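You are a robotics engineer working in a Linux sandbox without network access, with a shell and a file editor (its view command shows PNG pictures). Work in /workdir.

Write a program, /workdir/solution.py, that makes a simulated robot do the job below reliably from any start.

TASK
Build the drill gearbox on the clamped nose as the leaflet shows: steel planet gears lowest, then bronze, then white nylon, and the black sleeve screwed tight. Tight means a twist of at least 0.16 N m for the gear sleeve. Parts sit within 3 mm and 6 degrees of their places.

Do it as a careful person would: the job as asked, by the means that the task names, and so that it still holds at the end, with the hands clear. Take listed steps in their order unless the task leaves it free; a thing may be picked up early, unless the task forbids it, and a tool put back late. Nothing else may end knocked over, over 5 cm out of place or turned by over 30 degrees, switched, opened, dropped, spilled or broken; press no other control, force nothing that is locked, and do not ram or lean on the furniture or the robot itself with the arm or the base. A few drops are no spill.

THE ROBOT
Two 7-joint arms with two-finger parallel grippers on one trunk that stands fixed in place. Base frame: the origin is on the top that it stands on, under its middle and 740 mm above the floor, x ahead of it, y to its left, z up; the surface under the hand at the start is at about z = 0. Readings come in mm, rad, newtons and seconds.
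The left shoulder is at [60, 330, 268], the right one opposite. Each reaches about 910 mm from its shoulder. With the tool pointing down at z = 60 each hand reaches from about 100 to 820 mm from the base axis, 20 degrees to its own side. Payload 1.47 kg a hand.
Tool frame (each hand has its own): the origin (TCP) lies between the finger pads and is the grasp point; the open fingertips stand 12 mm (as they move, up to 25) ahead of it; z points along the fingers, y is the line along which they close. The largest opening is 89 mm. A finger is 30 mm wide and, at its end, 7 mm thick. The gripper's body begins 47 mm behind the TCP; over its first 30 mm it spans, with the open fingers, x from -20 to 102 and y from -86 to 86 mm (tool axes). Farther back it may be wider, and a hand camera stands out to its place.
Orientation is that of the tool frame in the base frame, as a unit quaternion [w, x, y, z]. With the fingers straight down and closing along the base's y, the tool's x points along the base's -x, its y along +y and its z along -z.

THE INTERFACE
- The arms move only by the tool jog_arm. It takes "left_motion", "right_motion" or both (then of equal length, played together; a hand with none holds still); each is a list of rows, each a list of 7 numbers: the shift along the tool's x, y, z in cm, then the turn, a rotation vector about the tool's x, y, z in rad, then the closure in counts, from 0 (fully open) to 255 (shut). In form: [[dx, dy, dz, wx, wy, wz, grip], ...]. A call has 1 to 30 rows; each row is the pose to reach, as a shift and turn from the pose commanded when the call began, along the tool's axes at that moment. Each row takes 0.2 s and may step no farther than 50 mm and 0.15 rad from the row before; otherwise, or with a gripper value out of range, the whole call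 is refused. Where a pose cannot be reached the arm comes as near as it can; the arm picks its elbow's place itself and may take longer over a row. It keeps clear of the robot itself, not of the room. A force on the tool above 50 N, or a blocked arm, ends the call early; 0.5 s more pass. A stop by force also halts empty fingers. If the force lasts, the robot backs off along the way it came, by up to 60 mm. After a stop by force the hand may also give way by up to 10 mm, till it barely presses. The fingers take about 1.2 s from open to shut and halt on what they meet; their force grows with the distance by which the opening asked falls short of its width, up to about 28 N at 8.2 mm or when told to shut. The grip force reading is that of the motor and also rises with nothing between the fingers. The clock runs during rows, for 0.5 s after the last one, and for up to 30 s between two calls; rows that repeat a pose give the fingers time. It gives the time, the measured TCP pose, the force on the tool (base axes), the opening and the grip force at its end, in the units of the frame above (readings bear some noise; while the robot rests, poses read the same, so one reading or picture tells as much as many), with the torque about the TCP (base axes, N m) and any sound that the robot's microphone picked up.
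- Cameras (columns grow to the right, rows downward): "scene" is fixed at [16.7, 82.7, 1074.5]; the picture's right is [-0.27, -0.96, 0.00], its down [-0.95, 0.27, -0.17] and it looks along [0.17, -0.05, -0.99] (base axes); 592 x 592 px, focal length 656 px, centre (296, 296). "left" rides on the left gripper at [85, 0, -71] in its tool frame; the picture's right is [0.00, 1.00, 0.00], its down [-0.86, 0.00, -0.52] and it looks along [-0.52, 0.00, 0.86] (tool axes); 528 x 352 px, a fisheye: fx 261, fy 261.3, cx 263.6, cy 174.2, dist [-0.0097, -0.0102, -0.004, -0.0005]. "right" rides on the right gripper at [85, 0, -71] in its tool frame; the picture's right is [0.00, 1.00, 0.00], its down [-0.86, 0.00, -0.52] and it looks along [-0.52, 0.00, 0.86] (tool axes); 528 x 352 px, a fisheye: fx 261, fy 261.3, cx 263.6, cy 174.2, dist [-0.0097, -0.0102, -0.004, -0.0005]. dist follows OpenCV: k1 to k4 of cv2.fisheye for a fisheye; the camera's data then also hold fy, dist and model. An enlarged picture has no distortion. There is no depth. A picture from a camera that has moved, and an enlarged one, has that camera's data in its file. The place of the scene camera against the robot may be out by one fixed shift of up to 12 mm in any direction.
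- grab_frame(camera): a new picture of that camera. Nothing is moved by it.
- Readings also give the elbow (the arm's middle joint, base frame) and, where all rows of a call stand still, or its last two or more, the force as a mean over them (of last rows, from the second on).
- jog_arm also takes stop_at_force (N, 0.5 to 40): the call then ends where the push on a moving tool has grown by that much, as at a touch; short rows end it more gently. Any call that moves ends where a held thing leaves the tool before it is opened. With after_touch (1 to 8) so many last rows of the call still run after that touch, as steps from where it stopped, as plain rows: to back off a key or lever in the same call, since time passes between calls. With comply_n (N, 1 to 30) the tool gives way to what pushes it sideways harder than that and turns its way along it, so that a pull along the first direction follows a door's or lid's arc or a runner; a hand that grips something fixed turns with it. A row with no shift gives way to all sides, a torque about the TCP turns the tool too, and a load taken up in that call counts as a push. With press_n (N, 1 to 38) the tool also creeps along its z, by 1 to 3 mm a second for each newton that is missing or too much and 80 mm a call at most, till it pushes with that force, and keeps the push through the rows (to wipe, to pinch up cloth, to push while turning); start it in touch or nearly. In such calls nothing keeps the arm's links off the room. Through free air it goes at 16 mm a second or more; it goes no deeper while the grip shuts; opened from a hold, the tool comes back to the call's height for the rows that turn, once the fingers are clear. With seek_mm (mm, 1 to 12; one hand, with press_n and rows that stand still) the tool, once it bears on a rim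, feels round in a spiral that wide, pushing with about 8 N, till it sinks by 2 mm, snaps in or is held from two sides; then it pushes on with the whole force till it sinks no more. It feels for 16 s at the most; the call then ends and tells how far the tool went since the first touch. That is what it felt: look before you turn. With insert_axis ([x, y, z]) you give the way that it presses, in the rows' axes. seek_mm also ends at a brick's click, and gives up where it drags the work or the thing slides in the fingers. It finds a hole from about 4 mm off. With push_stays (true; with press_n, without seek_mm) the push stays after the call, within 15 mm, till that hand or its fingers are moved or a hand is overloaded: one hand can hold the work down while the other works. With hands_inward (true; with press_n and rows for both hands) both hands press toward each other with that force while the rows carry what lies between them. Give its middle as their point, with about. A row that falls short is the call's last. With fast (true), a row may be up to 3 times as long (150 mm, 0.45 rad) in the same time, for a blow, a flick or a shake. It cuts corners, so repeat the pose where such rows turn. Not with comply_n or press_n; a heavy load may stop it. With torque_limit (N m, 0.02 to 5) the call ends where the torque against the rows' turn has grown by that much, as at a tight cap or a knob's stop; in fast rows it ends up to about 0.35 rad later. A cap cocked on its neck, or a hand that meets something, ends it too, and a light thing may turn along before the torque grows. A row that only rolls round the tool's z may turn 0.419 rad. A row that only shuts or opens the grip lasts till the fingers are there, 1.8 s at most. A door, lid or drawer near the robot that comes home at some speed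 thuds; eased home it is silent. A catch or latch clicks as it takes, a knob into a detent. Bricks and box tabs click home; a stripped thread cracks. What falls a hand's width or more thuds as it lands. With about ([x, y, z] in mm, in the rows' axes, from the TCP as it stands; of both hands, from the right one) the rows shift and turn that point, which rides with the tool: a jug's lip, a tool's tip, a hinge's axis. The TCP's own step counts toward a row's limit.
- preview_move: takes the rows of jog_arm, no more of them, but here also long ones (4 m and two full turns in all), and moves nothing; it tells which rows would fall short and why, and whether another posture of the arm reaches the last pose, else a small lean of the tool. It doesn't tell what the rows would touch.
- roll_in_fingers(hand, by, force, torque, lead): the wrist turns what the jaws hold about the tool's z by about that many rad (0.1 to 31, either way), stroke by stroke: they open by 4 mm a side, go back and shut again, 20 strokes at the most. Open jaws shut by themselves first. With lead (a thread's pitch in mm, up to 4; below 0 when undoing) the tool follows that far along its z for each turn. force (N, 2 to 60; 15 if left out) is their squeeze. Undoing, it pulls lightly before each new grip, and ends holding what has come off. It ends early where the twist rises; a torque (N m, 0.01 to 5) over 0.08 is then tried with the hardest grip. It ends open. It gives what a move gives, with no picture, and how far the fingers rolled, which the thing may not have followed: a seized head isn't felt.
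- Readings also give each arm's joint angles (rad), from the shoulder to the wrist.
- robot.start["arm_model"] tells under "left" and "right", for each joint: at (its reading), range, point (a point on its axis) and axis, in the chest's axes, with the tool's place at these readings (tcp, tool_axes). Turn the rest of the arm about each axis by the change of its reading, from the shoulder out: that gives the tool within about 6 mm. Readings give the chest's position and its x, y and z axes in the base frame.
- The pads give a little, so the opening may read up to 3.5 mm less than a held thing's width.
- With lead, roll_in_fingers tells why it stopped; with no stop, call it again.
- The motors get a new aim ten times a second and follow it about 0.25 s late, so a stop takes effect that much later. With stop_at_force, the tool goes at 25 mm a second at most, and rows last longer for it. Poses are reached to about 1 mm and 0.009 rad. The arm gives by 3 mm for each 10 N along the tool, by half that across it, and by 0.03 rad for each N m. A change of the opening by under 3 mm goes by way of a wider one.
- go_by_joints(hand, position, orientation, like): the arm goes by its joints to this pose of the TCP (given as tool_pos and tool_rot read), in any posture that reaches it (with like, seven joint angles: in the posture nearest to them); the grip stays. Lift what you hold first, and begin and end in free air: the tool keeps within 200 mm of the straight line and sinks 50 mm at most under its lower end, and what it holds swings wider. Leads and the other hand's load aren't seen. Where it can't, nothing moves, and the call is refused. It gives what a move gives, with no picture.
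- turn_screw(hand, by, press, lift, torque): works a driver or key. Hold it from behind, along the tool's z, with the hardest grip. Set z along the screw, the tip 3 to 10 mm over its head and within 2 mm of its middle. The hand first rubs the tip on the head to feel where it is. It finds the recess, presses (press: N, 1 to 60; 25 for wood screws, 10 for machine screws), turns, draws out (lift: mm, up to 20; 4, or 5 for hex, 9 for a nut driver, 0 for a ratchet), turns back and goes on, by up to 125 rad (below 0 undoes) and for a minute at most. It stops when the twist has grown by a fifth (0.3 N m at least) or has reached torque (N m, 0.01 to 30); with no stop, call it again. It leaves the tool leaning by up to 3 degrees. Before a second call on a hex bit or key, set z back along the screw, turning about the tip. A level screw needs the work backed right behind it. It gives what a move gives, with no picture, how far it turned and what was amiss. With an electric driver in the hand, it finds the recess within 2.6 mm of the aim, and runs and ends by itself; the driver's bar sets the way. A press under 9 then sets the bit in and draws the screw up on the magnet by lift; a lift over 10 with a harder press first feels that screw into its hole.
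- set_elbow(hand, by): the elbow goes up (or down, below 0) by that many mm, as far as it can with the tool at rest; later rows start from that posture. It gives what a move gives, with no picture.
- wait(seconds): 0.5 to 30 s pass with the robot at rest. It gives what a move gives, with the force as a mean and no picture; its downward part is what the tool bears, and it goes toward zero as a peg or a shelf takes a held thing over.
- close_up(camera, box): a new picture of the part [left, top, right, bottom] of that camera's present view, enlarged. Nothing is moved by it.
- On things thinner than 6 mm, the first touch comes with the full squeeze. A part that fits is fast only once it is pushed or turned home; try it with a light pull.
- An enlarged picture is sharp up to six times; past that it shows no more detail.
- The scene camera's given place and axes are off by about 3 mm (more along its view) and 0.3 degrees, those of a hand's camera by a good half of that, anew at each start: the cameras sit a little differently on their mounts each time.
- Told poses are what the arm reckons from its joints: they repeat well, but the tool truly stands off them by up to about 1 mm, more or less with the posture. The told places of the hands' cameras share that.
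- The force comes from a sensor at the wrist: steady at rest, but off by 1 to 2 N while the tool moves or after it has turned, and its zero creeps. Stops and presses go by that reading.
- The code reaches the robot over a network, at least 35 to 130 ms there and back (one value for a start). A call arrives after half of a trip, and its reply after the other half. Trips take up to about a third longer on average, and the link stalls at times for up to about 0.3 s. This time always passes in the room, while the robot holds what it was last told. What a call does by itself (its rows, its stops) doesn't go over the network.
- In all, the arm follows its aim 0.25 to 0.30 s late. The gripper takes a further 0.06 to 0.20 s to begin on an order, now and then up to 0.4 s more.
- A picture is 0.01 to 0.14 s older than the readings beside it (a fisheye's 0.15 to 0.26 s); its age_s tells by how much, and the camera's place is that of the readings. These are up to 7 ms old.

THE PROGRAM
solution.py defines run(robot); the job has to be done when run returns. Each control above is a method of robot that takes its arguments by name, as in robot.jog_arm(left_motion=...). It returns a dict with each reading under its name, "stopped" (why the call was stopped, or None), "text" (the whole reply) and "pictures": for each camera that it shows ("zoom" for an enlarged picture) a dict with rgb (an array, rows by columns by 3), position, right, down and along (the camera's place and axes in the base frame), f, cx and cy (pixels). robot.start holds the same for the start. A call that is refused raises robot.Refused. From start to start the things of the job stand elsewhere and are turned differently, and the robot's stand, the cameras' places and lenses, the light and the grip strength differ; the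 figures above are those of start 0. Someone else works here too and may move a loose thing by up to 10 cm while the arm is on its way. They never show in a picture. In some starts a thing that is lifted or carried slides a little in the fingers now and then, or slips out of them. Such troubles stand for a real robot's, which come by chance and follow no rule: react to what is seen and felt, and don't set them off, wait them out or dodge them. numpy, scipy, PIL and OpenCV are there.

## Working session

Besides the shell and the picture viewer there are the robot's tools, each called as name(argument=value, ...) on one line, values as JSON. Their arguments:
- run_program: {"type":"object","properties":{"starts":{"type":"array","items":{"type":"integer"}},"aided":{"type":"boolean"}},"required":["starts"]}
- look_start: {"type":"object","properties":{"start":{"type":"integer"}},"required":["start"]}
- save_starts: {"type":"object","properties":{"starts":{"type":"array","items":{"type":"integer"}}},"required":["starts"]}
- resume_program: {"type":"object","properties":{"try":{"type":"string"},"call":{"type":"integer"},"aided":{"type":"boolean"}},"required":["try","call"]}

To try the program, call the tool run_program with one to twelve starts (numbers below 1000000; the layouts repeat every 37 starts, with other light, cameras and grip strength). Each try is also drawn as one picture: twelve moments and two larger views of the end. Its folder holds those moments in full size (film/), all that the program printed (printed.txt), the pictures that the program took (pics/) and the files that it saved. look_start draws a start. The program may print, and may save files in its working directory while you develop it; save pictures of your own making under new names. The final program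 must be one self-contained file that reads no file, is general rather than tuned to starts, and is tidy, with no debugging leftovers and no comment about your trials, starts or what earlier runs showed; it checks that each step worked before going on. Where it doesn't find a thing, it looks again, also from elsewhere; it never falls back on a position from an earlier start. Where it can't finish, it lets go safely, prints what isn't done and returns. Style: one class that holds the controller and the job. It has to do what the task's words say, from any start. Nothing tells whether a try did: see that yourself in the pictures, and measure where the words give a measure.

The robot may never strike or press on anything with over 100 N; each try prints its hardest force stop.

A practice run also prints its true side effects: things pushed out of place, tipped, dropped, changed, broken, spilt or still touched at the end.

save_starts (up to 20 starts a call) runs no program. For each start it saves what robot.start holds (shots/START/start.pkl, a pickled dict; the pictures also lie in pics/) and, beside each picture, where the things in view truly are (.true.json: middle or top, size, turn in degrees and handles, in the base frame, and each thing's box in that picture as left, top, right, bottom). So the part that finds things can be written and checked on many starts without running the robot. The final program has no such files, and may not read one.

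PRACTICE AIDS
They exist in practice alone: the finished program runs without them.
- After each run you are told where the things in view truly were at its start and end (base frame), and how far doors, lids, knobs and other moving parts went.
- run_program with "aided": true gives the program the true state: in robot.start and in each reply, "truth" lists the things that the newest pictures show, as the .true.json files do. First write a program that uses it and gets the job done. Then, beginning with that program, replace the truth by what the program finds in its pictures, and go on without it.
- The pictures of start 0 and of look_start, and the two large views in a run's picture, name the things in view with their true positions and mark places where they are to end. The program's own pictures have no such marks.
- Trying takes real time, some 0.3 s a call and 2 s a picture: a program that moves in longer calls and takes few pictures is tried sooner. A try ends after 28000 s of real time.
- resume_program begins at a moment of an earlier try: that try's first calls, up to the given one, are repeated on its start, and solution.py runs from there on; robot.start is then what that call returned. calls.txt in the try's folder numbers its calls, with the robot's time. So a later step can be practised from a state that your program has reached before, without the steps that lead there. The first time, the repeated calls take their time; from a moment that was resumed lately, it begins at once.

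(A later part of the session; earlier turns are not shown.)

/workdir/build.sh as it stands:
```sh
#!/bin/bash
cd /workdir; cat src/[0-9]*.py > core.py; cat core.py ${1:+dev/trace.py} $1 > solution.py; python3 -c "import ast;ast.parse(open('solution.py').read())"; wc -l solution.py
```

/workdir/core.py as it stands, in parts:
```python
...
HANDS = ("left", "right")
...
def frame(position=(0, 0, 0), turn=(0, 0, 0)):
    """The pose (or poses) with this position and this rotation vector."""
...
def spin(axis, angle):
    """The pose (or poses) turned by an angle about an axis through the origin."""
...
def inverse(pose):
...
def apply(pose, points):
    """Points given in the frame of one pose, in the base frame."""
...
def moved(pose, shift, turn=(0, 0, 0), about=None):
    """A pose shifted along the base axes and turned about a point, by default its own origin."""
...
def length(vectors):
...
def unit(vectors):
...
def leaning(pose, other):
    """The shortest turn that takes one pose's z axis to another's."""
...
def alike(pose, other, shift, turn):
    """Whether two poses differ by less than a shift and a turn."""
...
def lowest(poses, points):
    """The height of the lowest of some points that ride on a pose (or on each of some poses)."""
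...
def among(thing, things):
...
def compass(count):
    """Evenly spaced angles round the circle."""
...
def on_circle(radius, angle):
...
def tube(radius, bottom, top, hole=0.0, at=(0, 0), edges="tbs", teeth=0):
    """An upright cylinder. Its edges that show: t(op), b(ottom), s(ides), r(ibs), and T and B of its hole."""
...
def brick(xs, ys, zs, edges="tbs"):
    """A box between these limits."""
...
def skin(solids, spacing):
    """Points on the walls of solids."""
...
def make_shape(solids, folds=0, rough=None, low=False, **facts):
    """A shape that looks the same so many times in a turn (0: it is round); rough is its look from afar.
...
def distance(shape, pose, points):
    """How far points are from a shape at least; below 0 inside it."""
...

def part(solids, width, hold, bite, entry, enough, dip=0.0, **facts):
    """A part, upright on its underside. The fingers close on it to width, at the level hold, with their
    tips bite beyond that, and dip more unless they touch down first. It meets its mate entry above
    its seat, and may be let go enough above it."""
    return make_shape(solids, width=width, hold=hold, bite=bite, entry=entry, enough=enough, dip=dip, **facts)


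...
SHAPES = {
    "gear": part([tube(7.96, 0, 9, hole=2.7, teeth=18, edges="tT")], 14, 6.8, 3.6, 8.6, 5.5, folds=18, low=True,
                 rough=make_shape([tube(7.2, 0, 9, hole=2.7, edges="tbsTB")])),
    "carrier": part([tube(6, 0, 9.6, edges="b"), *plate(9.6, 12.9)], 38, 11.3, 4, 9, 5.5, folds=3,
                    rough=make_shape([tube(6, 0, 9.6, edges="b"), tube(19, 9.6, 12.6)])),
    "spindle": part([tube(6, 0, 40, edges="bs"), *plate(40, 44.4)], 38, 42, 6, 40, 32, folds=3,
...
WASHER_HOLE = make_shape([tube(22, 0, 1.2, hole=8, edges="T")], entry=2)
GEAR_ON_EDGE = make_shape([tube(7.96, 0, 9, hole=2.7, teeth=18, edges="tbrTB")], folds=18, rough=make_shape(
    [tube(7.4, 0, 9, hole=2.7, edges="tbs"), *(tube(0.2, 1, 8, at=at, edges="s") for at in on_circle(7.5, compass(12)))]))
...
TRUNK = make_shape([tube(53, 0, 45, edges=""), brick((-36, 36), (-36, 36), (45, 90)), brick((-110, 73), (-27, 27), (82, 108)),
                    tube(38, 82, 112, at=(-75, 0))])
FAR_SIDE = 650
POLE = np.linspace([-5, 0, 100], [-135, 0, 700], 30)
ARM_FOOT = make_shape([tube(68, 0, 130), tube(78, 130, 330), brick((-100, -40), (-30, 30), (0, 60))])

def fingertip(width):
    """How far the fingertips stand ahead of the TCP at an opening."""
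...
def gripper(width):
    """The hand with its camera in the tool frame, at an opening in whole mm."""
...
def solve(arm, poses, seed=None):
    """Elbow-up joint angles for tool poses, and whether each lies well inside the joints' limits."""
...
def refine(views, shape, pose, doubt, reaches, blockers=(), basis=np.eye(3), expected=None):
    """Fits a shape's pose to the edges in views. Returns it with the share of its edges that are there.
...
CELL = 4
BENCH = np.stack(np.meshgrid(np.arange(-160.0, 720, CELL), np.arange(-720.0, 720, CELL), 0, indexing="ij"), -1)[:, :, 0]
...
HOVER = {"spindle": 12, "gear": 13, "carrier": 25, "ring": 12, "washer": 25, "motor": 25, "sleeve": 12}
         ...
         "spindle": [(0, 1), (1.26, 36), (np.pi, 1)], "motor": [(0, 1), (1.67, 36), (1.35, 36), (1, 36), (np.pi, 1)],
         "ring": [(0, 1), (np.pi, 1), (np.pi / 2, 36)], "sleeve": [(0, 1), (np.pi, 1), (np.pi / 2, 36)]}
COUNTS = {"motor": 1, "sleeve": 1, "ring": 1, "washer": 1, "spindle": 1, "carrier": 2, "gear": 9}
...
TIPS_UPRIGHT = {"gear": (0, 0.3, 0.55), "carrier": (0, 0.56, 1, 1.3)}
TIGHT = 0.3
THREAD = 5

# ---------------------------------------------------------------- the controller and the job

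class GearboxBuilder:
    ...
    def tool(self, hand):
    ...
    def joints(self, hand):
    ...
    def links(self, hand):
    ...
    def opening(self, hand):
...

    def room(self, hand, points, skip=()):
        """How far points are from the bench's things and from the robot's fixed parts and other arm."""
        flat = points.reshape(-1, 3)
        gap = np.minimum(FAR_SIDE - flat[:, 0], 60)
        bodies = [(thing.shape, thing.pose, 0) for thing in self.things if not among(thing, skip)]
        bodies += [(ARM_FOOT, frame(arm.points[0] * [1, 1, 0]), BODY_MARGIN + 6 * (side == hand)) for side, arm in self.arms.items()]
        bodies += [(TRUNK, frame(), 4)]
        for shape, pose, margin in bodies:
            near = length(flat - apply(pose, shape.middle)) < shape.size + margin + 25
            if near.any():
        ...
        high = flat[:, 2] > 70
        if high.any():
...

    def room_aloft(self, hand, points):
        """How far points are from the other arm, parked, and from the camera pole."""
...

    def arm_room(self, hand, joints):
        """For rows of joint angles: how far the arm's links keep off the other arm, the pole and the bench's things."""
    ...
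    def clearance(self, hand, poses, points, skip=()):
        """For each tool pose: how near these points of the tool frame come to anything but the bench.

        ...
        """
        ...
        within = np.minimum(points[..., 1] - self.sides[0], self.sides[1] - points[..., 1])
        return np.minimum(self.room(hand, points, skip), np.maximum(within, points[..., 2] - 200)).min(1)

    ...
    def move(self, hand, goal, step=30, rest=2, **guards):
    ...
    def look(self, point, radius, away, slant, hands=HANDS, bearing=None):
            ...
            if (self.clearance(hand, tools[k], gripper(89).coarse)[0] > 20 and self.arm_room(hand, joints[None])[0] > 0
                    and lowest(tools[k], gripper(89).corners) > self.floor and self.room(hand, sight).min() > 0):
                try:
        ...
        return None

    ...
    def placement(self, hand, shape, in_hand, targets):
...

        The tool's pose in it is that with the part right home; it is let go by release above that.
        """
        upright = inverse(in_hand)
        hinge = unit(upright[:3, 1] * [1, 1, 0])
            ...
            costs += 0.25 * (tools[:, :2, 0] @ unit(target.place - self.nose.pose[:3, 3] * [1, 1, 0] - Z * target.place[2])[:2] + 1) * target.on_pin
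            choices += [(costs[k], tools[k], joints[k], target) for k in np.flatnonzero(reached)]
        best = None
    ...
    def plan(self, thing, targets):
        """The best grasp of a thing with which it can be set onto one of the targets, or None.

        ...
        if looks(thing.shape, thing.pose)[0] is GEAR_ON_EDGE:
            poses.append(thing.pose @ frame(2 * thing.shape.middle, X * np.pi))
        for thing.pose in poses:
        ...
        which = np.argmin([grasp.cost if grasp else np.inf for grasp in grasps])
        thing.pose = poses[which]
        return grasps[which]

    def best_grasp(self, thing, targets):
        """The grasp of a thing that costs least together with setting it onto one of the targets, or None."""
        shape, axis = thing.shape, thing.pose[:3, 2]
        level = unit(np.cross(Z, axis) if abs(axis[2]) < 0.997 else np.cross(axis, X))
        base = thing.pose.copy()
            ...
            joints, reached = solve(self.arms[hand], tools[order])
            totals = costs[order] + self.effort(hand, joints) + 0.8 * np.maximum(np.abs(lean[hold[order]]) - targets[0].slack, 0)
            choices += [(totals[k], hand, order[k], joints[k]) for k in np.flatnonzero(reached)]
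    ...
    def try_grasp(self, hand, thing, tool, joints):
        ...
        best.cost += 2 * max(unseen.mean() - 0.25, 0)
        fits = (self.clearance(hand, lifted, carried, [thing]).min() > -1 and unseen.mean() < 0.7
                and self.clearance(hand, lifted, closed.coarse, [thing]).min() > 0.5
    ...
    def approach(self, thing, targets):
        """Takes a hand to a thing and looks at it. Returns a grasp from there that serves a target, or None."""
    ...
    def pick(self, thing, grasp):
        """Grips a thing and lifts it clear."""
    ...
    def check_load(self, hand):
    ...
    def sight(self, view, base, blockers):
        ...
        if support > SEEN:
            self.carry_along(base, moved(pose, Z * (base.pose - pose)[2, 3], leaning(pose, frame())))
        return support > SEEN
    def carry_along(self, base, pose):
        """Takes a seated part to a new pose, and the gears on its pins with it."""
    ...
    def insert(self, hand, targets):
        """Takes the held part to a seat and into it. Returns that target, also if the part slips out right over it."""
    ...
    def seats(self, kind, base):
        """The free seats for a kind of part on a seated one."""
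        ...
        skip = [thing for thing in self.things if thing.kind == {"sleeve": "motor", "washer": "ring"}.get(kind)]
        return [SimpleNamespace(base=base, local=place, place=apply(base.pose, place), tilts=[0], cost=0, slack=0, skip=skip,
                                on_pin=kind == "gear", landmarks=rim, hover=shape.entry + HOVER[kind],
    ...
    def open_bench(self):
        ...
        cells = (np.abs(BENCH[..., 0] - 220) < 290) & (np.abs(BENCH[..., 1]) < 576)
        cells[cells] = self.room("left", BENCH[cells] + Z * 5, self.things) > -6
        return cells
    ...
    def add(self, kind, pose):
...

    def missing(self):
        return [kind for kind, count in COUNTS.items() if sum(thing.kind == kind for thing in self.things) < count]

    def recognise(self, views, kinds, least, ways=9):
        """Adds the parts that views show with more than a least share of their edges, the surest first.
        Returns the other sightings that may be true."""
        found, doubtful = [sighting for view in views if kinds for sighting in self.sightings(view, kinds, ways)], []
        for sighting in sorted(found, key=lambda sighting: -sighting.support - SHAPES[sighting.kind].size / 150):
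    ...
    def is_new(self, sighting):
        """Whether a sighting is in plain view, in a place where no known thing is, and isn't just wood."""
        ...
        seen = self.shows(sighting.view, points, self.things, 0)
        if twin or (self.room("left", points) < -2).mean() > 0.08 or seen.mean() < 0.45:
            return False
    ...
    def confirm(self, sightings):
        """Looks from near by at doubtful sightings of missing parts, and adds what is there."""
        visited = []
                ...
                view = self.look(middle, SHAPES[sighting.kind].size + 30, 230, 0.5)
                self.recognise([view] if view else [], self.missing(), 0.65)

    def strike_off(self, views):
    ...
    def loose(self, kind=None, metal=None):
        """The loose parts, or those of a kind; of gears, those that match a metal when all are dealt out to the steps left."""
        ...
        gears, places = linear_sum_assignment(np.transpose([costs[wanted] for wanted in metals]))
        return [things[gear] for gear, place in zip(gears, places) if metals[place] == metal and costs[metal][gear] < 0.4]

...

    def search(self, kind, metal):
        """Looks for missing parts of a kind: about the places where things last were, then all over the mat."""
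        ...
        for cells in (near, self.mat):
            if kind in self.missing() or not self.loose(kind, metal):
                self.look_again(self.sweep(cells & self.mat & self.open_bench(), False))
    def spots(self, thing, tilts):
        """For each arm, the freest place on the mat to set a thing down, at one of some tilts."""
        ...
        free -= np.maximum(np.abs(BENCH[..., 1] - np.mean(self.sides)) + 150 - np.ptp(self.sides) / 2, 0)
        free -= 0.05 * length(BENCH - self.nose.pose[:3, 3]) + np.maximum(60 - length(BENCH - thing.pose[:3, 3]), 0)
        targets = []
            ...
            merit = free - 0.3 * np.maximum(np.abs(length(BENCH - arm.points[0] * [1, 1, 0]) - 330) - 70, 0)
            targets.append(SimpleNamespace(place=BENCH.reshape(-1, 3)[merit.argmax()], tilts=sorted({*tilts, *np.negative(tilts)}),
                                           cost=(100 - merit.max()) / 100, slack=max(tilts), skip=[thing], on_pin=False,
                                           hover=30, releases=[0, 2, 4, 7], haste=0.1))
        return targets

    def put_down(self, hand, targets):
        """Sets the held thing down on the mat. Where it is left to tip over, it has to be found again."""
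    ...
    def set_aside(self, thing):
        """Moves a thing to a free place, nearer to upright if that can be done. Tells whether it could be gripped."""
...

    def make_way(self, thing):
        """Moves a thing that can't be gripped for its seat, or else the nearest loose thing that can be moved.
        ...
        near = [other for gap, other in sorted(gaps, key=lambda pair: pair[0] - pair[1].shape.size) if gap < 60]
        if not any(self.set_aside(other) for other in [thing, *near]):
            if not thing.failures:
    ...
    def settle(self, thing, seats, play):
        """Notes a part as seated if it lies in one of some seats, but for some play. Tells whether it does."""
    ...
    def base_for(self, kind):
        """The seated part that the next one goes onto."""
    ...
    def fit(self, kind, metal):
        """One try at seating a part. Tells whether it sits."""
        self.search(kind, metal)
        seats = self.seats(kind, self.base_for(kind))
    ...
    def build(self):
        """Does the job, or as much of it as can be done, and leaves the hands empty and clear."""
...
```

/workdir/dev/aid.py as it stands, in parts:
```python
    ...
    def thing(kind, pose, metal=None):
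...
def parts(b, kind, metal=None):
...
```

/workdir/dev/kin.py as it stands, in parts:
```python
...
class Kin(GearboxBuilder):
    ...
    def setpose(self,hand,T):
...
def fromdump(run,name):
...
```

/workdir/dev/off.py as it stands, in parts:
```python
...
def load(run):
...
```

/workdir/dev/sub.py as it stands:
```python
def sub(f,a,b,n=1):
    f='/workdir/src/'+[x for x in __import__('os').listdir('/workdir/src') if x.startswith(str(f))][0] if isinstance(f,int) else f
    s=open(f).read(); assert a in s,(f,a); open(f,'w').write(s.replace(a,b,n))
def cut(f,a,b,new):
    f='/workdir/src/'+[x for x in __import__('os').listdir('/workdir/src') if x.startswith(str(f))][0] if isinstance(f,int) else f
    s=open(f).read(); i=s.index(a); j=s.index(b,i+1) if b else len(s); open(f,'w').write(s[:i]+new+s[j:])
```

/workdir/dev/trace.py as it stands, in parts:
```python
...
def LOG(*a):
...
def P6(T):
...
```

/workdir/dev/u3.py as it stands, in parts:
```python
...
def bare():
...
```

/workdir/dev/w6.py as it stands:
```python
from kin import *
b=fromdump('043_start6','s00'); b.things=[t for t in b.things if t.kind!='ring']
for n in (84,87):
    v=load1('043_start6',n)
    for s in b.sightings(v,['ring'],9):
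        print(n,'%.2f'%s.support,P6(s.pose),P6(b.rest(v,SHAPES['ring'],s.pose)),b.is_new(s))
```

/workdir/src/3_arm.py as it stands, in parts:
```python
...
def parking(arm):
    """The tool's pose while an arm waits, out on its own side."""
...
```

View /tmp/o.png

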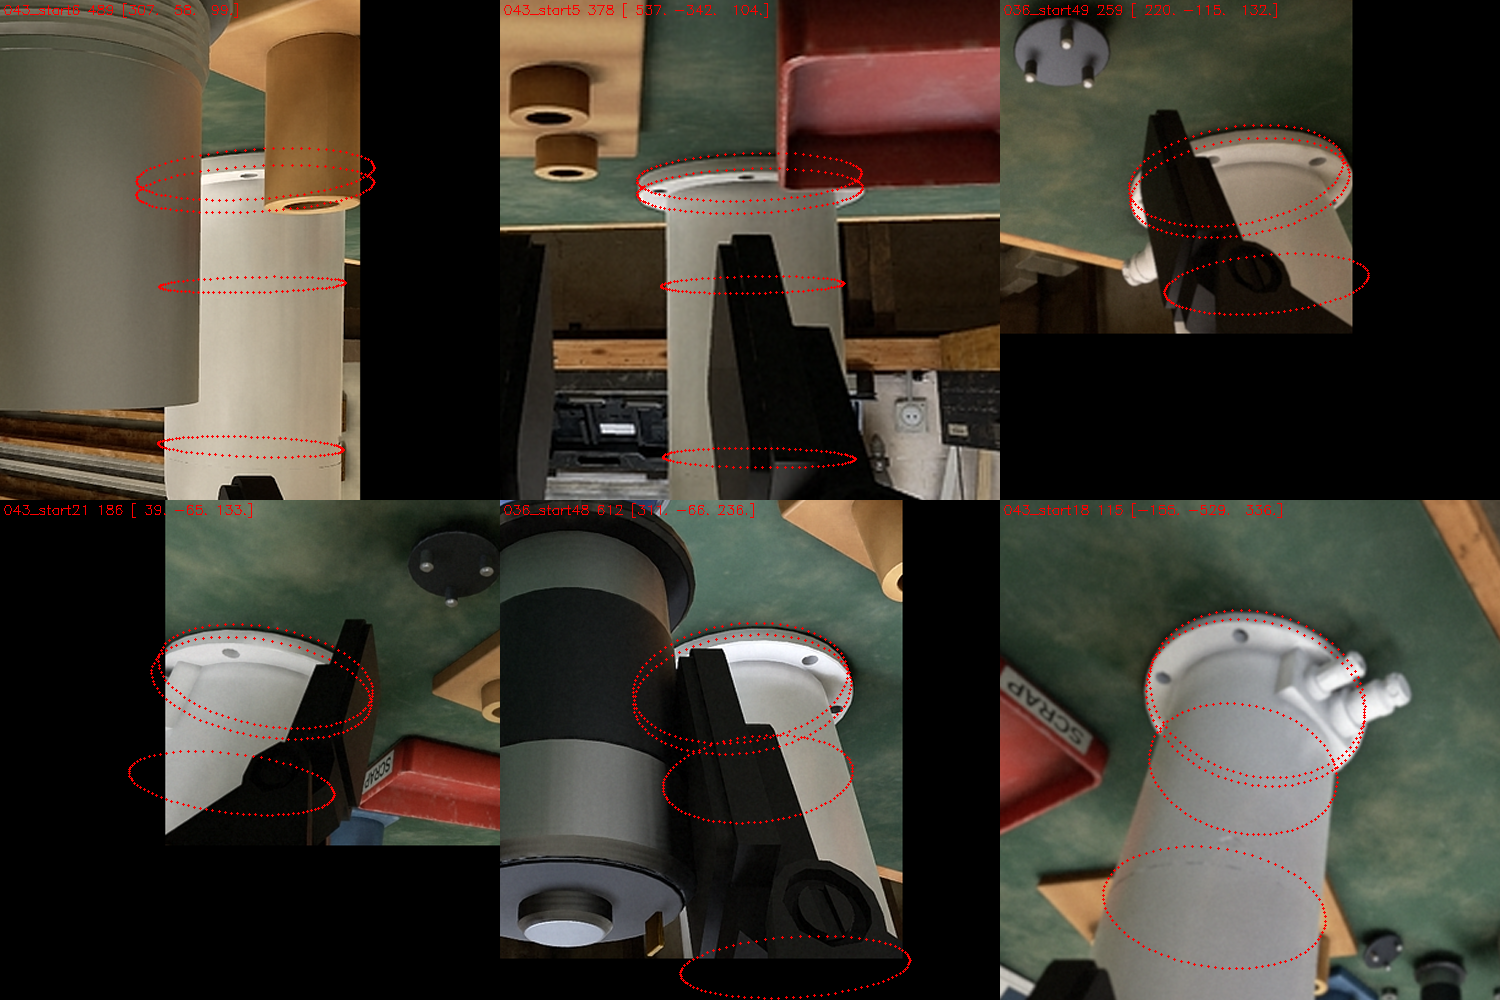

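```bash
cd /workdir && cat > dev/ed.py <<'EOF'
from sub import *
# shapes
sub(2, "ARM_FOOT = make_shape([tube(68, 0, 130), tube(78, 130, 330), brick((-100, -40), (-30, 30), (0, 60))])",
'''ARM_FOOT = make_shape([tube(63.5, 0, 9), tube(50, 9, 330), brick((-100, -40), (-30, 30), (0, 60))])
ARM_ZONE = make_shape([tube(76, 0, 130), tube(86, 130, 330), brick((-108, -40), (-38, 38), (0, 68))])''')
sub(2, "GEAR_ON_EDGE = ", '''END_MARKS = {"ring": make_shape([tube(24.65, 0, 41.2, hole=20.5, edges="t"), tube(24.6, 41.2, 43, hole=22.95, edges="T")]),
             "sleeve": make_shape([tube(28.8, 0, 55, hole=25, edges="B"), tube(28.5, 55, 57.8, hole=19.4, edges="T")])}
GEAR_ON_EDGE = ''')
sub(2, "def part(solids", '''def upended(shape, pose):
    """The pose in which a shape fills the same place the other way up."""
    return pose @ frame(2 * shape.middle, X * np.pi)


def part(solids''')
sub(5, '"ring": [(0, 1), (np.pi, 1), (np.pi / 2, 36)]', '"ring": [(0, 1), (np.pi / 2, 36)]')
sub(5, 'TIGHT = 0.3', 'HOOP_PLAY = 12.3\nTIGHT = 0.3')
# controller
cut(6, "    def room(self", "    def room_aloft", '''    def room(self, points, skip=(), hand=None):
        """How far points are from the bench's things and from the robot's fixed parts. Those of a hand
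        also have to keep off the other arm, and farther off the robot."""
        flat = points.reshape(-1, 3)
        gap = np.minimum(FAR_SIDE - flat[:, 0], 60)
        bodies = [(thing.shape, thing.pose, 0) for thing in self.things if not among(thing, skip)]
        bodies += [(ARM_ZONE if hand else ARM_FOOT, frame(arm.points[0] * [1, 1, 0]), 6 * (side == hand)) for side, arm in self.arms.items()]
        bodies += [(TRUNK, frame(), 4 if hand else -2)]
        for shape, pose, margin in bodies:
            near = length(flat - apply(pose, shape.middle)) < shape.size + margin + 25
            if near.any():
                gap[near] = np.minimum(gap[near], distance(shape, pose, flat[near]) - margin)
        high = flat[:, 2] > 70
        if hand and high.any():
            gap[high] = np.minimum(gap[high], self.room_aloft(hand, flat[high]))
        return gap.reshape(points.shape[:-1])

''')
sub(6, "self.room(hand, points, skip), np.maximum(within", "self.room(points, skip, hand), np.maximum(within")
sub(6, "self.room(hand, sight).min() > 0", "self.room(sight).min() > 0")
# planner
sub(7, "poses.append(thing.pose @ frame(2 * thing.shape.middle, X * np.pi))", "poses.append(upended(thing.shape, thing.pose))")
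sub(7, "self.clearance(hand, lifted, carried, [thing]).min() > -1", "self.clearance(None, lifted, carried, [thing]).min() > -1")
sub(7, '''        thing.pose = pose
        if thing.kind == "gear":''', '''        thing.pose = pose
        if thing.kind in END_MARKS:
            as_is, other = (refine([view], END_MARKS[thing.kind], way, [0.2] * 3 + [0.003] * 3, (0.5, 0.3), blockers)[1]
                            for way in (pose, upended(shape, pose)))
            LOG('marks %.2f %.2f' % (as_is, other))
            thing.pose = upended(shape, pose) if other > as_is + 0.25 else pose
        if thing.kind == "gear":''')
sub(7, '''            self.carry_along(base, moved(pose, Z * (base.pose - pose)[2, 3], leaning(pose, frame())))''',
'''            upright = moved(pose, Z * (base.pose - pose)[2, 3], leaning(pose, frame()))
            self.carry_along(base, upright if base.shape.folds == 3 else frame(upright[:3, 3]))''')
# survey
sub(8, 'self.room("left", BENCH[cells] + Z * 5, self.things) > -6', 'self.room(BENCH[cells] + Z * 5, self.things) > 4')
sub(8, '(self.room("left", points) < -2)', '(self.room(points) < -2)')
cut(8, "    def missing(self)", "    def recognise", '''    def missing(self):
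        """The kinds of which too few are known. Of the gears, only those count that match a step still to be done."""
        known = [thing.kind for thing in self.things if thing.kind != "gear" or thing.base is not None]
        known += [gear.kind for metal in {metal for _, metal in self.steps if metal} for gear in self.loose("gear", metal)]
        return [kind for kind, count in COUNTS.items() if known.count(kind) < count]

''')
sub(8, "costs[metal][gear] < 0.4]", "costs[metal][gear] < 0.1]")
sub(8, '''                self.recognise([view] if view else [], self.missing(), 0.65)
''', '''                for again in self.recognise([view] if view else [], self.missing(), 0.77):
                    agreed = again.kind == sighting.kind and length(apply(again.pose, SHAPES[again.kind].middle) - middle) < 10
                    if agreed and again.support > 0.65 and self.is_new(again):
                        self.add(again.kind, again.pose)
                        LOG('FOUND', again.kind, P6(again.pose), '%.2f' % again.support, 0.65, again.view.n)
''')
sub(8, '''and adds what is there."""''', '''and adds what is surely there or seen again."""''')
sub(8, '''            if kind in self.missing() or not self.loose(kind, metal):''', '''            if kind in self.missing():''')
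sub(8, "def search(self, kind, metal)", "def search(self, kind)")
# job
sub(9, "self.search(kind, metal)", "self.search(kind)")
cut(9, "    def spots(self", "        free -= 0.05", '''    def freedom(self, skip):
        """For each cell of the bench: how much room a hand has there, but for some things."""
        taken = ~self.mat
        for level in (5, 30):
            taken |= self.room(BENCH + Z * level, skip, "left") < 1
        free = np.minimum(ndimage.distance_transform_edt(~taken) * CELL, 100)
        return free - np.maximum(np.abs(BENCH[..., 1] - np.mean(self.sides)) + 150 - np.ptp(self.sides) / 2, 0)

    def spots(self, thing, tilts):
        """For each arm, the freest place on the mat to set a thing down, at one of some tilts."""
        free = self.freedom([thing])
''')
sub(9, "    def make_way(self", '''    def best_drag(self, place, skip, free, hand=None):
        """For the ring at a place, maybe in a hand: the straight shift that takes a gear in it most into
        the open, with how much room it has there. The shift is None where the ring doesn't fit."""
        shifts = on_circle(1, compass(24))[:, None] * np.arange(0, 130, 6)[:, None]
        gaps = self.room(place + shifts + Z * np.arange(3, 43, 12)[:, None, None, None], skip).min(0) - SHAPES["ring"].width / 2
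        clear = gaps > np.minimum(gaps[:, :1], 3) - 0.2
        if hand:
            tools = frame(shifts.reshape(-1, 3)) @ self.tool(hand)
            room = self.clearance(hand, tools, gripper(round(self.opening(hand))).coarse, skip)
            clear &= ((room > min(room[0], 3) - 0.2) & solve(self.arms[hand], tools)[1]).reshape(clear.shape)
        cells = np.moveaxis((place + shifts - HOOP_PLAY * unit(shifts) - BENCH[0, 0])[..., :2] / CELL, -1, 0)
        merit = np.where(np.cumprod(clear, 1), np.minimum(ndimage.map_coordinates(free, cells, order=1), 50) - 0.1 * length(shifts), -99)
        return SimpleNamespace(shift=shifts.reshape(-1, 3)[merit.argmax()], merit=merit.max(), gap=gaps[0, 0])

    def draw_out(self, gear):
        """Puts the ring over a gear that the fingers can't get at, and draws it into the open. Tells whether that could be done."""
        if gear.kind != "gear" or not self.loose("ring") or not alike(frame(turn=Z * 0), frame(Z * lowest(gear.pose, gear.shape.skin)), 3, 1):
            return False
        ring = self.loose("ring")[0]
        gear.pose, free, targets = frame(apply(gear.pose, gear.shape.middle) * [1, 1, 0]), self.freedom([gear, ring]), []
        for offset in np.vstack([on_circle(HOOP_PLAY, compass(24)), on_circle(0.7 * HOOP_PLAY, compass(12)), 0 * Z]):
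            drag = self.best_drag(apply(gear.pose, offset), [gear, ring], free)
            if drag.gap > -0.5 and drag.merit > 10:
                cost = 0.3 * max(3 - drag.gap, 0) + length(offset) / 40 - drag.merit / 50 + 1
                targets.append(make_target(apply(gear.pose, offset), cost=cost, skip=[gear, ring], releases=[1.5],
                                           hover=50, base=gear, local=offset, landmarks=apply(gear.pose, gear.shape.skin)))
        targets = sorted(targets, key=lambda target: target.cost)[:6]
        grasp = targets and self.approach(ring, targets)
        if not grasp:
            return False
        self.pick(ring, grasp)
        place = apply(gear.pose, self.insert(grasp.hand, targets).local)
        self.check_load(grasp.hand)
        shift = self.best_drag(place, [gear], free, grasp.hand).shift
        self.move(grasp.hand, moved(self.commanded[grasp.hand], shift), step=6, stop_at_force=8)
        gear.pose, gear.failures = frame((self.tool(grasp.hand) @ ring.in_hand)[:3, 3] * [1, 1, 0] - HOOP_PLAY * unit(shift)), []
        self.move(grasp.hand, moved(self.commanded[grasp.hand], Z * 30 - 3 * unit(shift)), step=6)
        self.put_down(grasp.hand, self.spots(ring, (0,)))
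        return True

    def make_way(self''')
sub(9, ''' or not alike(frame(turn=Z * 0), frame(Z * lowest(gear.pose, gear.shape.skin)), 3, 1):''', ''' or gear.pose[2, 3] > 3:''')
sub(9, '''        if not any(self.set_aside(other) for other in [thing, *near]):''', '''        if not (self.set_aside(thing) or self.draw_out(thing) or any(self.set_aside(other) for other in near)):''')
cut(9, '''            targets.append(SimpleNamespace(place=BENCH''', "        return targets", '''            targets.append(make_target(BENCH.reshape(-1, 3)[merit.argmax()], tilts=sorted({*tilts, *np.negative(tilts)}),
                                       cost=(100 - merit.max()) / 100, skip=[thing]))
''')
cut(7, "        return [SimpleNamespace(base=base", None, '''        return [make_target(apply(base.pose, place), base=base, local=place, skip=skip, on_pin=kind == "gear", landmarks=rim,
                            releases=np.linspace(lowest_release, max(shape.enough - 0.5, lowest_release), 8),
                            hover=shape.entry + HOVER[kind], haste=0.5 / shape.enough) for place in places]

''')
sub(7, "- targets[0].slack, 0)", "- max(targets[0].tilts), 0)")
sub(5, "# ---------------------------------------------------------------- the controller and the job", '''
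def make_target(place, tilts=(0,), cost=0, skip=(), hover=30, releases=(0, 2, 4, 7), haste=0.1, on_pin=False, **facts):
    """A place to set a part down at one of some tilts, coming from hover above it. The part is let go at one
    of the heights releases, at a cost of haste for each mm. The things to skip aren't in the hand's way."""
    return SimpleNamespace(place=place, tilts=tilts, cost=cost, skip=skip, hover=hover, releases=releases, haste=haste,
                           on_pin=on_pin, **facts)


# ---------------------------------------------------------------- the controller and the job''')
EOF
./py ed.py && ./build.sh dev/full.py && python3 dev/names.py core.py; cat > dev/w8.py <<'EOF'
from u3 import *
b=bare()
for c in ((58,-46),(37,65)):
    b.things=[]; th=b.add('gear',frame([c[0],c[1],0])); b.sides=[-700,700]
    import collections; cnt=collections.Counter()
    tg=b.try_grasp; pl=b.placement
    def tg2(hand,thing,tool,joints):
        g=tg(hand,thing,tool,joints); cnt[hand,'try',g is not None]+=1
        if g is None:
            cl=b.clearance(hand, tool, gripper(19).coarse, [thing])[0]
            cnt[hand,'first clear',cl>.8]+=1
            if cl>4 and cnt[hand,'first clear',True]%25==1: print(hand,P6(tool@spin(X,np.pi)),cl,b.arm_room(hand,joints[None]),b.clearance(None,tool,apply(inverse(tool)@thing.pose,thing.shape.skin),[thing]))
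        return g
    b.try_grasp=tg2
    g=b.plan(th,b.spots(th,(0,.3,.55))); print(c,g and (g.hand,g.cost,P6(g.tool@spin(X,np.pi))),cnt); del b.try_grasp
EOF
./py w8.py
```

```text
(58, -46) None Counter({('left', 'try', False): 323, ('left', 'first clear', np.False_): 323, ('right', 'try', False): 300, ('right', 'first clear', np.False_): 300})
(37, 65) None Counter({('right', 'try', False): 326, ('right', 'first clear', np.False_): 326, ('left', 'try', False): 309, ('left', 'first clear', np.False_): 309})Traceback (most recent call last):
  File "/workdir/dev/ed.py", line 139, in <module>
    sub(5, "# ---------------------------------------------------------------- the controller and the job", '''
    ~~~^^^^^^^^^^^^^^^^^^^^^^^^^^^^^^^^^^^^^^^^^^^^^^^^^^^^^^^^^^^^^^^^^^^^^^^^^^^^^^^^^^^^^^^^^^^^^^^^^^^^^^^^
    def make_target(place, tilts=(0,), cost=0, skip=(), hover=30, releases=(0, 2, 4, 7), haste=0.1, on_pin=False, **facts):
    ^^^^^^^^^^^^^^^^^^^^^^^^^^^^^^^^^^^^^^^^^^^^^^^^^^^^^^^^^^^^^^^^^^^^^^^^^^^^^^^^^^^^^^^^^^^^^^^^^^^^^^^^^^^^^^^^^^^^^^^
    ...<5 lines>...
    
    
    # ---------------------------------------------------------------- the controller and the job''')
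    ^^^^^^^^^^^^^^^^^^^^^^^^^^^^^^^^^^^^^^^^^^^^^^^^^^^^^^^^^^^^^^^^^^^^^^^^^^^^^^^^^^^^^^^^^^^^^^^^^
  File "/workdir/dev/sub.py", line 3, in sub
    s=open(f).read(); assert a in s,(f,a); open(f,'w').write(s.replace(a,b,n))
                             ^^^^^^
AssertionError: ('/workdir/src/5_constants.py', '# ---------------------------------------------------------------- the controller and the job')
```

```bash
cd /workdir && cat >> src/5_constants.py <<'EOF'

def make_target(place, tilts=(0,), cost=0, skip=(), hover=30, releases=(0, 2, 4, 7), haste=0.1, on_pin=False, **facts):
    """A place to set a part down at one of some tilts, coming from hover above it. The part is let go at one
    of the heights releases, at a cost of haste for each mm. The things to skip aren't in the hand's way."""
    return SimpleNamespace(place=place, tilts=tilts, cost=cost, skip=skip, hover=hover, releases=releases, haste=haste,
                           on_pin=on_pin, **facts)


EOF
tail -14 src/5_constants.py | head -5; ./build.sh dev/full.py && python3 dev/names.py core.py; cat > dev/w8.py <<'EOF'
from u3 import *
b=bare()
for c in ((58,-46),(37,65)):
    b.things=[]; th=b.add('gear',frame([c[0],c[1],0])); b.sides=[-700,700]
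    res=[]
    def tg2(hand,thing,tool,joints):
        pts=gripper(19).coarse; r=b.room(apply(tool,pts),[thing],hand); res.append((r.min(),hand,P6(tool@spin(X,np.pi)),pts[r.argmin()],apply(tool,pts[r.argmin()])))
    b.try_grasp=tg2
    g=b.plan(th,b.spots(th,(0,.3,.55))); del b.try_grasp
    for r in sorted(res,key=lambda r:-r[0])[:8]: print(r)
EOF
./py w8.py
```

```text
ABOVE_PARTS = 80
TIPS_UPRIGHT = {"gear": (0, 0.3, 0.55), "carrier": (0, 0.56, 1, 1.3)}
HOOP_PLAY = 12.3
TIGHT = 0.3
THREAD = 5
1983 solution.py
unused []
no such attr set() unused methods set()
(np.float64(-0.061159918760566256), 'left', '[69.36 -52.56 27.65|tilt 60.0 yaw 150.0]', array([15.  , 11.58, 25.3 ]), array([ 49.68, -27.82,  27.99]))
(np.float64(-4.118096204888104), 'left', '[70.67 -49.39 27.65|tilt 60.0 yaw 165.0]', array([15. , 18. , 25.3]), array([ 46.92, -24.4 ,  27.99]))
(np.float64(-4.6456829789353336), 'left', '[57.89 -45.89 29.39|tilt 15.0 yaw -45.0]', array([-15. ,   9.5,  25.3]), array([ 36.3 , -37.73,   8.84]))
(np.float64(-4.67604315951418), 'left', '[63.14 -51.14 30.33|tilt 45.0 yaw -45.0]', array([-15. ,   9.5,  25.3]), array([ 36.27, -37.71,  23.05]))
(np.float64(-4.67604315951418), 'right', '[63.14 -51.14 30.33|tilt 45.0 yaw -45.0]', array([-15. ,   9.5,  25.3]), array([ 36.27, -37.71,  23.05]))
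(np.float64(-4.67604315951418), 'right', '[63.14 -51.14 30.33|tilt 45.0 yaw 135.0]', array([15. , -9.5, 25.3]), array([ 36.27, -37.71,  23.05]))
(np.float64(-4.978326954227683), 'right', '[64.30 -49.64 30.33|tilt 45.0 yaw -30.0]', array([-15. ,  -9.5,  25.3]), array([ 44.37, -27.16,  23.05]))
(np.float64(-4.978326954227683), 'left', '[64.30 -49.64 30.33|tilt 45.0 yaw -30.0]', array([-15. ,  -9.5,  25.3]), array([ 44.37, -27.16,  23.05]))
(np.float64(-2.6454580008886524), 'right', '[36.92 64.86 29.39|tilt 15.0 yaw 60.0]', array([-15. ,   9.5,  25.3]), array([34.63, 41.89,  8.84]))
(np.float64(-3.530883519672777), 'right', '[49.67 61.61 27.65|tilt 60.0 yaw 165.0]', array([ 15. , -20.5,  13.3]), array([25.99, 46.73, 33.99]))
(np.float64(-4.8509565545727895), 'right', '[48.36 71.56 27.65|tilt 60.0 yaw -150.0]', array([ 15. , -18. ,  25.3]), array([31.89, 41.26, 27.99]))
(np.float64(-5.02506570754057), 'right', '[35.71 62.77 30.04|tilt 15.0 yaw 60.0]', array([-15. ,   9.5,  25.3]), array([33.42, 39.8 ,  9.49]))
(np.float64(-5.641696080287971), 'right', '[50.11 65.00 27.65|tilt 60.0 yaw 180.0]', array([ 15. , -18. ,  25.3]), array([20.7 , 47.  , 27.99]))
(np.float64(-5.824940410962839), 'right', '[36.96 64.85 29.39|tilt 15.0 yaw 75.0]', array([-15. , -18. ,  25.3]), array([14.13, 49.19,  8.84]))
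(np.float64(-5.950871082711764), 'left', '[31.86 70.14 30.33|tilt 45.0 yaw -45.0]', array([15. , 23.5,  1.3]), array([23.39, 45.37, 40.02]))
(np.float64(-5.950871082711771), 'right', '[31.86 70.14 30.33|tilt 45.0 yaw 135.0]', array([-15. , -23.5,   1.3]), array([23.39, 45.37, 40.02]))
```

```bash
cd /workdir && cat >> dev/kin.py <<'EOF'
class Blind(Kin):
    def jam_on(self,*a): return None
    def raise_elbow(self,h): pass
    def refit(self,*a): return True
    def look_ahead(self,*a): return False
    def aim(self,hand,target):
        held=self.tool(hand)@self.load[hand].in_hand
        return moved(self.tool(hand), apply(target.base.pose, target.local) - held[:3, 3], leaning(held, frame()), held[:3, 3])
    def seated(self,hand,thing,target): return self.settle(thing,[target],50)
    def search(self,kind): pass
    def follow(self,hand,poses,rest=0,**g):
        self.track_=getattr(self,'track_',[])+[(hand,p) for p in poses]; return super().follow(hand,poses,rest,**g)
def blind(run,name):
    b=fromdump(run,name); b.__class__=Blind; return b
EOF
ls runs | grep -E "start(10|14|16|20|28|47|51|53|57|65)$" | tr '\n' ' '; cat > dev/w9.py <<'EOF'
from kin import *
from tools_truth import truth
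import itertools
for run,c in (('036_start47',(89,243)),('036_start53',(58,-46)),('036_start57',(130,-281)),('036_start47',(78,-255)),('036_start47',(37,65))):
    try: b=blind(run,'s00')
    except Exception as e: print(run,e); continue
    g=min(b.loose('gear'),key=lambda t:length(t.pose[:2,3]-c)); print(run,c,P6(g.pose)); g.pose=frame([*c,0]); g.failures=[]
    for h in HANDS: b.setpose(h,parking(b.arms[h])); b.parked[h]=b.links(h)
    b.working=set(); b.load={h:None for h in HANDS}
    pl=b.plan
    def pl2(*a):
        t=time.time(); g=pl(*a); print('plan',a[0].kind,'%.1f'%(time.time()-t),g and (g.hand,P6(g.tool@spin(X,np.pi))),[(t.place.round(1),round(t.cost,2)) for t in a[1]][:3]); return g
    b.plan=pl2
    t=time.time()
    try: print(b.draw_out(g),P6(g.pose),time.time()-t)
    except Setback as e: print('SETBACK',e)
EOF
./py w9.py
```

```text
003_start10 004_start10 012_start10 027_start14 027_start20 027_start28 028_start14 034_start47 034_start53 034_start57 036_start47 036_start53 036_start57 037_start47 038_start47 039_start47 040_start47 041_start47 042_start47 036_start47 (89, 243) [89.32 242.86 0.05|tilt 0.4 yaw 8.5]
plan ring 15.4 ('left', '[402.02 194.60 40.00|tilt 30.2 yaw 60.1]') [(array([ 89., 243.,   0.]), np.float64(0.16)), (array([ 81.5, 238.7,   0. ]), np.float64(0.34)), (array([ 84.7, 235.5,   0. ]), np.float64(0.35))]
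plan ring 9.7 ('left', '[398.69 195.98 40.01|tilt 30.2 yaw 75.1]') [(array([ 89., 243.,   0.]), np.float64(0.16)), (array([ 81.5, 238.7,   0. ]), np.float64(0.34)), (array([ 84.7, 235.5,   0. ]), np.float64(0.35))]
insert ring release 1.5 height 1.50 [8.00 0.00 41.51|tilt 150.0 yaw 80.5]
True [42.54 196.54 0.00|tilt 0.0 yaw 0.0] 28.249799966812134
036_start53 (58, -46) [39.68 -92.41 0.03|tilt 0.3 yaw 15.8]
plan ring 10.7 ('left', '[370.70 154.07 45.98|tilt 0.1 yaw -30.0]') [(array([ 66.6, -46. ,   0. ]), np.float64(0.3)), (array([ 58. , -54.6,   0. ]), np.float64(0.3)), (array([ 62.3, -53.5,   0. ]), np.float64(0.3))]
plan ring 2.7 ('left', '[370.70 154.07 45.98|tilt 0.1 yaw -30.0]') [(array([ 66.6, -46. ,   0. ]), np.float64(0.3)), (array([ 58. , -54.6,   0. ]), np.float64(0.3)), (array([ 62.3, -53.5,   0. ]), np.float64(0.3))]
insert ring release 1.5 height 1.50 [-8.50 -0.00 45.93|tilt 180.0 yaw -27.4]
True [69.99 -82.14 0.00|tilt 0.0 yaw 0.0] 16.2111234664917
036_start57 [Errno 2] No such file or directory: '/workdir/runs/036_start57/s00.pkl'
036_start47 (78, -255) [269.62 9.45 0.10|tilt 0.8 yaw 13.2]
plan ring 19.4 None [(array([  81.2, -243.1,    0. ]), np.float64(0.9)), (array([  78. , -242.7,    0. ]), np.float64(0.98)), (array([  84.2, -244.3,    0. ]), np.float64(1.03))]
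False [78.00 -255.00 0.00|tilt 0.0 yaw 0.0] 19.59885549545288
036_start47 (37, 65) [115.81 187.19 0.02|tilt 0.2 yaw 6.1]
plan ring 10.3 ('right', '[398.13 187.84 46.01|tilt 0.2 yaw 60.0]') [(array([41.3, 72.5,  0. ]), np.float64(0.29)), (array([45.6, 65. ,  0. ]), np.float64(0.3)), (array([44.5, 69.3,  0. ]), np.float64(0.3))]
plan ring 2.3 ('right', '[398.13 187.84 46.01|tilt 0.2 yaw 60.0]') [(array([41.3, 72.5,  0. ]), np.float64(0.29)), (array([45.6, 65. ,  0. ]), np.float64(0.3)), (array([44.5, 69.3,  0. ]), np.float64(0.3))]
insert ring release 1.5 height 1.50 [-6.00 -0.00 45.93|tilt 180.0 yaw 64.1]
True [53.15 92.98 0.00|tilt 0.0 yaw 0.0] 16.210195064544678
```

```bash
cd /workdir; cat > dev/w10.py <<'EOF'
from kin import *
b=blind('036_start47','s00')
for h in HANDS: b.setpose(h,parking(b.arms[h])); b.parked[h]=b.links(h)
print([(t.kind,t.pose[:2,3].round()) for t in b.things if length(t.pose[:2,3]-[78,-255])<220], b.sides)
shape=SHAPES['ring']; place=np.array([81.2,-243.1,1.5]); opened=gripper(55)
for lean in (0,15,30,45):
  for side in (0,8.5,11.5):
    best=None
    for sg in (1,-1):
      hold=frame(Z*shape.hold)@spin(Y,np.radians(sg*lean))@spin(X,np.pi)@frame(-(X*side*sg+Z*(fingertip(49)-shape.bite)))
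      for s2 in (1,-1):
        hold=frame(Z*shape.hold)@spin(Y,np.radians(sg*lean))@spin(X,np.pi)@frame(-(X*side*s2+Z*(fingertip(49)-shape.bite)))
        T=frame(place)@spin(Z,compass(24))@hold; q,ok=solve(b.arms['left'],T)
        for t,o,qq in zip(T,ok,q):
            r=b.room(apply(t,opened.skin),(),'left')
            if best is None or r.min()>best[0]: best=(round(r.min(),1),o,P6(t@spin(X,np.pi)),opened.skin[r.argmin()],b.arm_room('left',qq[None]),b.clearance('left',t,opened.skin))
    print(lean,side,best)
EOF
./py w10.py
```

```text
[('tray', array([ 248., -292.])), ('motor', array([ 104., -151.]))] [np.float64(-340.895049279967), np.float64(512.6186899765356)]
0 0 (np.float64(-86.7), np.False_, '[81.20 -243.10 47.43|tilt 0.0 yaw 75.0]', array([ -40.06,   12.36, -216.25]), array([-85.07]), array([-86.72]))
0 8.5 (np.float64(-78.5), np.False_, '[81.20 -234.60 47.43|tilt 0.0 yaw 90.0]', array([ -40.06,   12.36, -216.25]), array([-77.04]), array([-78.51]))
0 11.5 (np.float64(-75.6), np.False_, '[81.20 -231.60 47.43|tilt 0.0 yaw 90.0]', array([ -42.  ,    0.  , -216.25]), array([-74.18]), array([-75.65]))
15 0 (np.float64(-30.0), np.True_, '[80.33 -239.87 46.99|tilt 15.0 yaw 105.0]', array([ -42.  ,    0.  , -193.75]), array([-30.08]), array([-30.04]))
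15 8.5 (np.float64(-21.6), np.True_, '[78.21 -231.94 44.79|tilt 15.0 yaw 105.0]', array([ -42.  ,    0.  , -193.75]), array([-21.59]), array([-21.56]))
15 11.5 (np.float64(-18.6), np.True_, '[77.46 -229.14 44.01|tilt 15.0 yaw 105.0]', array([ -42.  ,    0.  , -193.75]), array([-18.59]), array([-18.57]))
30 0 (np.float64(-6.4), np.False_, '[82.87 -236.85 45.70|tilt 30.0 yaw 75.0]', array([ 72. ,  -8.9, -62. ]), array([16.86]), array([-6.44]))
30 8.5 (np.float64(-0.1), np.True_, '[88.11 -231.13 41.45|tilt 30.0 yaw 60.0]', array([-15.  ,  27.5 ,  22.01]), array([20.41]), array([-0.13]))
30 11.5 (np.float64(2.5), np.True_, '[89.41 -228.88 39.95|tilt 30.0 yaw 60.0]', array([-15.  ,  27.5 ,  22.01]), array([23.32]), array([2.46]))
45 0 (np.float64(-5.8), np.False_, '[81.20 -233.96 43.64|tilt 45.0 yaw 90.0]', array([-15.  , -27.5 ,  22.01]), array([16.56]), array([-5.75]))
45 8.5 (np.float64(-0.4), np.False_, '[81.20 -227.95 37.63|tilt 45.0 yaw 90.0]', array([ 24.  ,  15.52, -69.  ]), array([11.65]), array([-0.37]))
45 11.5 (np.float64(-2.5), np.False_, '[81.20 -225.82 35.51|tilt 45.0 yaw 90.0]', array([ 24.  ,  15.52, -69.  ]), array([10.09]), array([-2.5]))
```

```bash
cd /workdir && cat > dev/w11.py <<'EOF'
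from kin import *
kind=sys.argv[1]; tilt=float(sys.argv[2]); step={'motor':'s14','spindle':'s00','ring':'s12','sleeve':'s15'}[kind]
b=blind('043_start24',step)
for h in HANDS: b.setpose(h,parking(b.arms[h])); b.parked[h]=b.links(h)
b.working=set()
th=b.loose(kind)[0]; seats=b.seats(kind,b.base_for(kind))
sp=b.spots(th,(0,)); 
for t in sp[:1]:
  print(t.place)
  for a in range(0,360,30):
    p=spin(Z,np.radians(a))@spin(Y,tilt)@frame(-th.shape.middle); th.pose=frame(t.place-Z*lowest(p,th.shape.skin))@p
    t0=time.time(); g=b.plan(th,seats); t1=time.time(); g2=None if g else b.plan(th,sp)
    print(kind,a,*[x and (x.hand,round(x.cost,2),P6(x.tool@spin(X,np.pi))) for x in (g,g2)],'%.1f'%(t1-t0))
EOF
./py w11.py motor 1.67 > /tmp/a.txt & ./py w11.py spindle 1.26 > /tmp/b.txt; wait; cat /tmp/a.txt /tmp/b.txt | sed 's/np.float64//g'
```

```text
[280. 112.   0.]
motor 0 ('left', (2.02), '[299.70 112.00 31.42|tilt 35.7 yaw 0.0]') None 1.1
motor 30 ('left', (2.02), '[297.06 121.85 31.42|tilt 35.7 yaw 30.0]') None 1.1
motor 60 ('left', (2.17), '[289.85 129.06 31.42|tilt 35.7 yaw -120.0]') None 0.9
motor 90 ('left', (2.04), '[280.00 131.70 31.42|tilt 35.7 yaw 90.0]') None 1.2
motor 120 ('right', (2.85), '[278.72 123.15 37.54|tilt 38.5 yaw -51.0]') None 2.8
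motor 150 ('right', (2.86), '[268.85 113.28 37.54|tilt 38.5 yaw 141.0]') None 2.5
motor 180 ('right', (1.96), '[260.30 112.00 31.42|tilt 35.7 yaw -0.0]') None 0.8
motor 210 ('right', (1.94), '[262.94 102.15 31.42|tilt 35.7 yaw 30.0]') None 0.7
motor 240 None None 2.3
motor 270 ('right', (2.13), '[280.00 101.64 38.12|tilt 35.7 yaw 90.0]') None 1.3
motor 300 ('right', (1.92), '[289.85 94.94 31.42|tilt 35.7 yaw 120.0]') None 0.8
motor 330 ('right', (1.98), '[297.06 102.15 31.42|tilt 35.7 yaw 150.0]') None 0.9
[232. 240.   0.]
spindle 0 ('right', (1.83), '[260.29 240.00 32.15|tilt 27.2 yaw 180.0]') None 14.3
spindle 30 ('left', (1.74), '[251.43 251.22 36.20|tilt 42.2 yaw 30.0]') None 8.7
spindle 60 ('left', (1.94), '[246.15 264.50 32.15|tilt 27.2 yaw 60.0]') None 5.6
spindle 90 ('left', (2.49), '[236.45 257.80 37.08|tilt 29.9 yaw -78.3]') None 13.3
spindle 120 None None 2.5
spindle 150 None None 1.9
spindle 180 None None 2.1
spindle 210 ('right', (2.02), '[206.04 225.01 28.53|tilt 57.2 yaw 30.0]') None 2.6
spindle 240 ('left', (1.8), '[218.56 216.72 32.17|tilt 42.2 yaw -120.0]') None 3.4
spindle 270 ('right', (1.77), '[232.00 215.68 35.23|tilt 12.2 yaw 90.0]') None 8.7
spindle 300 ('left', (1.75), '[245.44 216.72 32.17|tilt 42.2 yaw -60.0]') None 17.7
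spindle 330 ('left', (1.77), '[251.43 228.78 36.20|tilt 42.2 yaw -30.0]') None 18.6
```

```bash
cd /workdir && cat > dev/ed.py <<'EOF'
from sub import *
sub(7, '''            choices += [(costs[k], tools[k], joints[k], target)''', '''            ways = (tools @ in_hand)[:, :2, 2]
            costs += 0.6 * (length(ways) - ways[:, 0])
            choices += [(costs[k], tools[k], joints[k], target)''')
sub(7, '''        The tool's pose in it is that with the part right home; it is let go by release above that.
''', '''        The tool's pose in it is that with the part right home; it is let go by release above that.
        A part is best laid down with its top away from the robot, to be stood up from there.
''')
EOF
./py ed.py && ./build.sh dev/full.py && python3 dev/names.py core.py; cat > dev/w12.py <<'EOF'
from kin import *
b=blind('043_start24','s00'); b.survey=lambda:None; b.tighten=lambda:True
t=time.time(); b.build(); print(time.time()-t, b.missing())
EOF
./py w12.py | tail -3; ./py w6.py | head -2
```

```text
1986 solution.py
unused []
no such attr set() unused methods set()
insert sleeve release 2.0 height 2.00 [0.00 -0.00 71.59|tilt 180.0 yaw 57.0]
The gearbox is built and its sleeve is tight.
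65.90949845314026 []
84 0.79 [88.08 231.25 -1.74|tilt 1.6 yaw -1.4] [89.20 230.96 0.71|tilt 1.6 yaw -1.4] True
84 0.49 [85.92 208.60 29.31|tilt 89.3 yaw 41.0] [83.69 209.18 24.47|tilt 89.3 yaw 41.0] True
```

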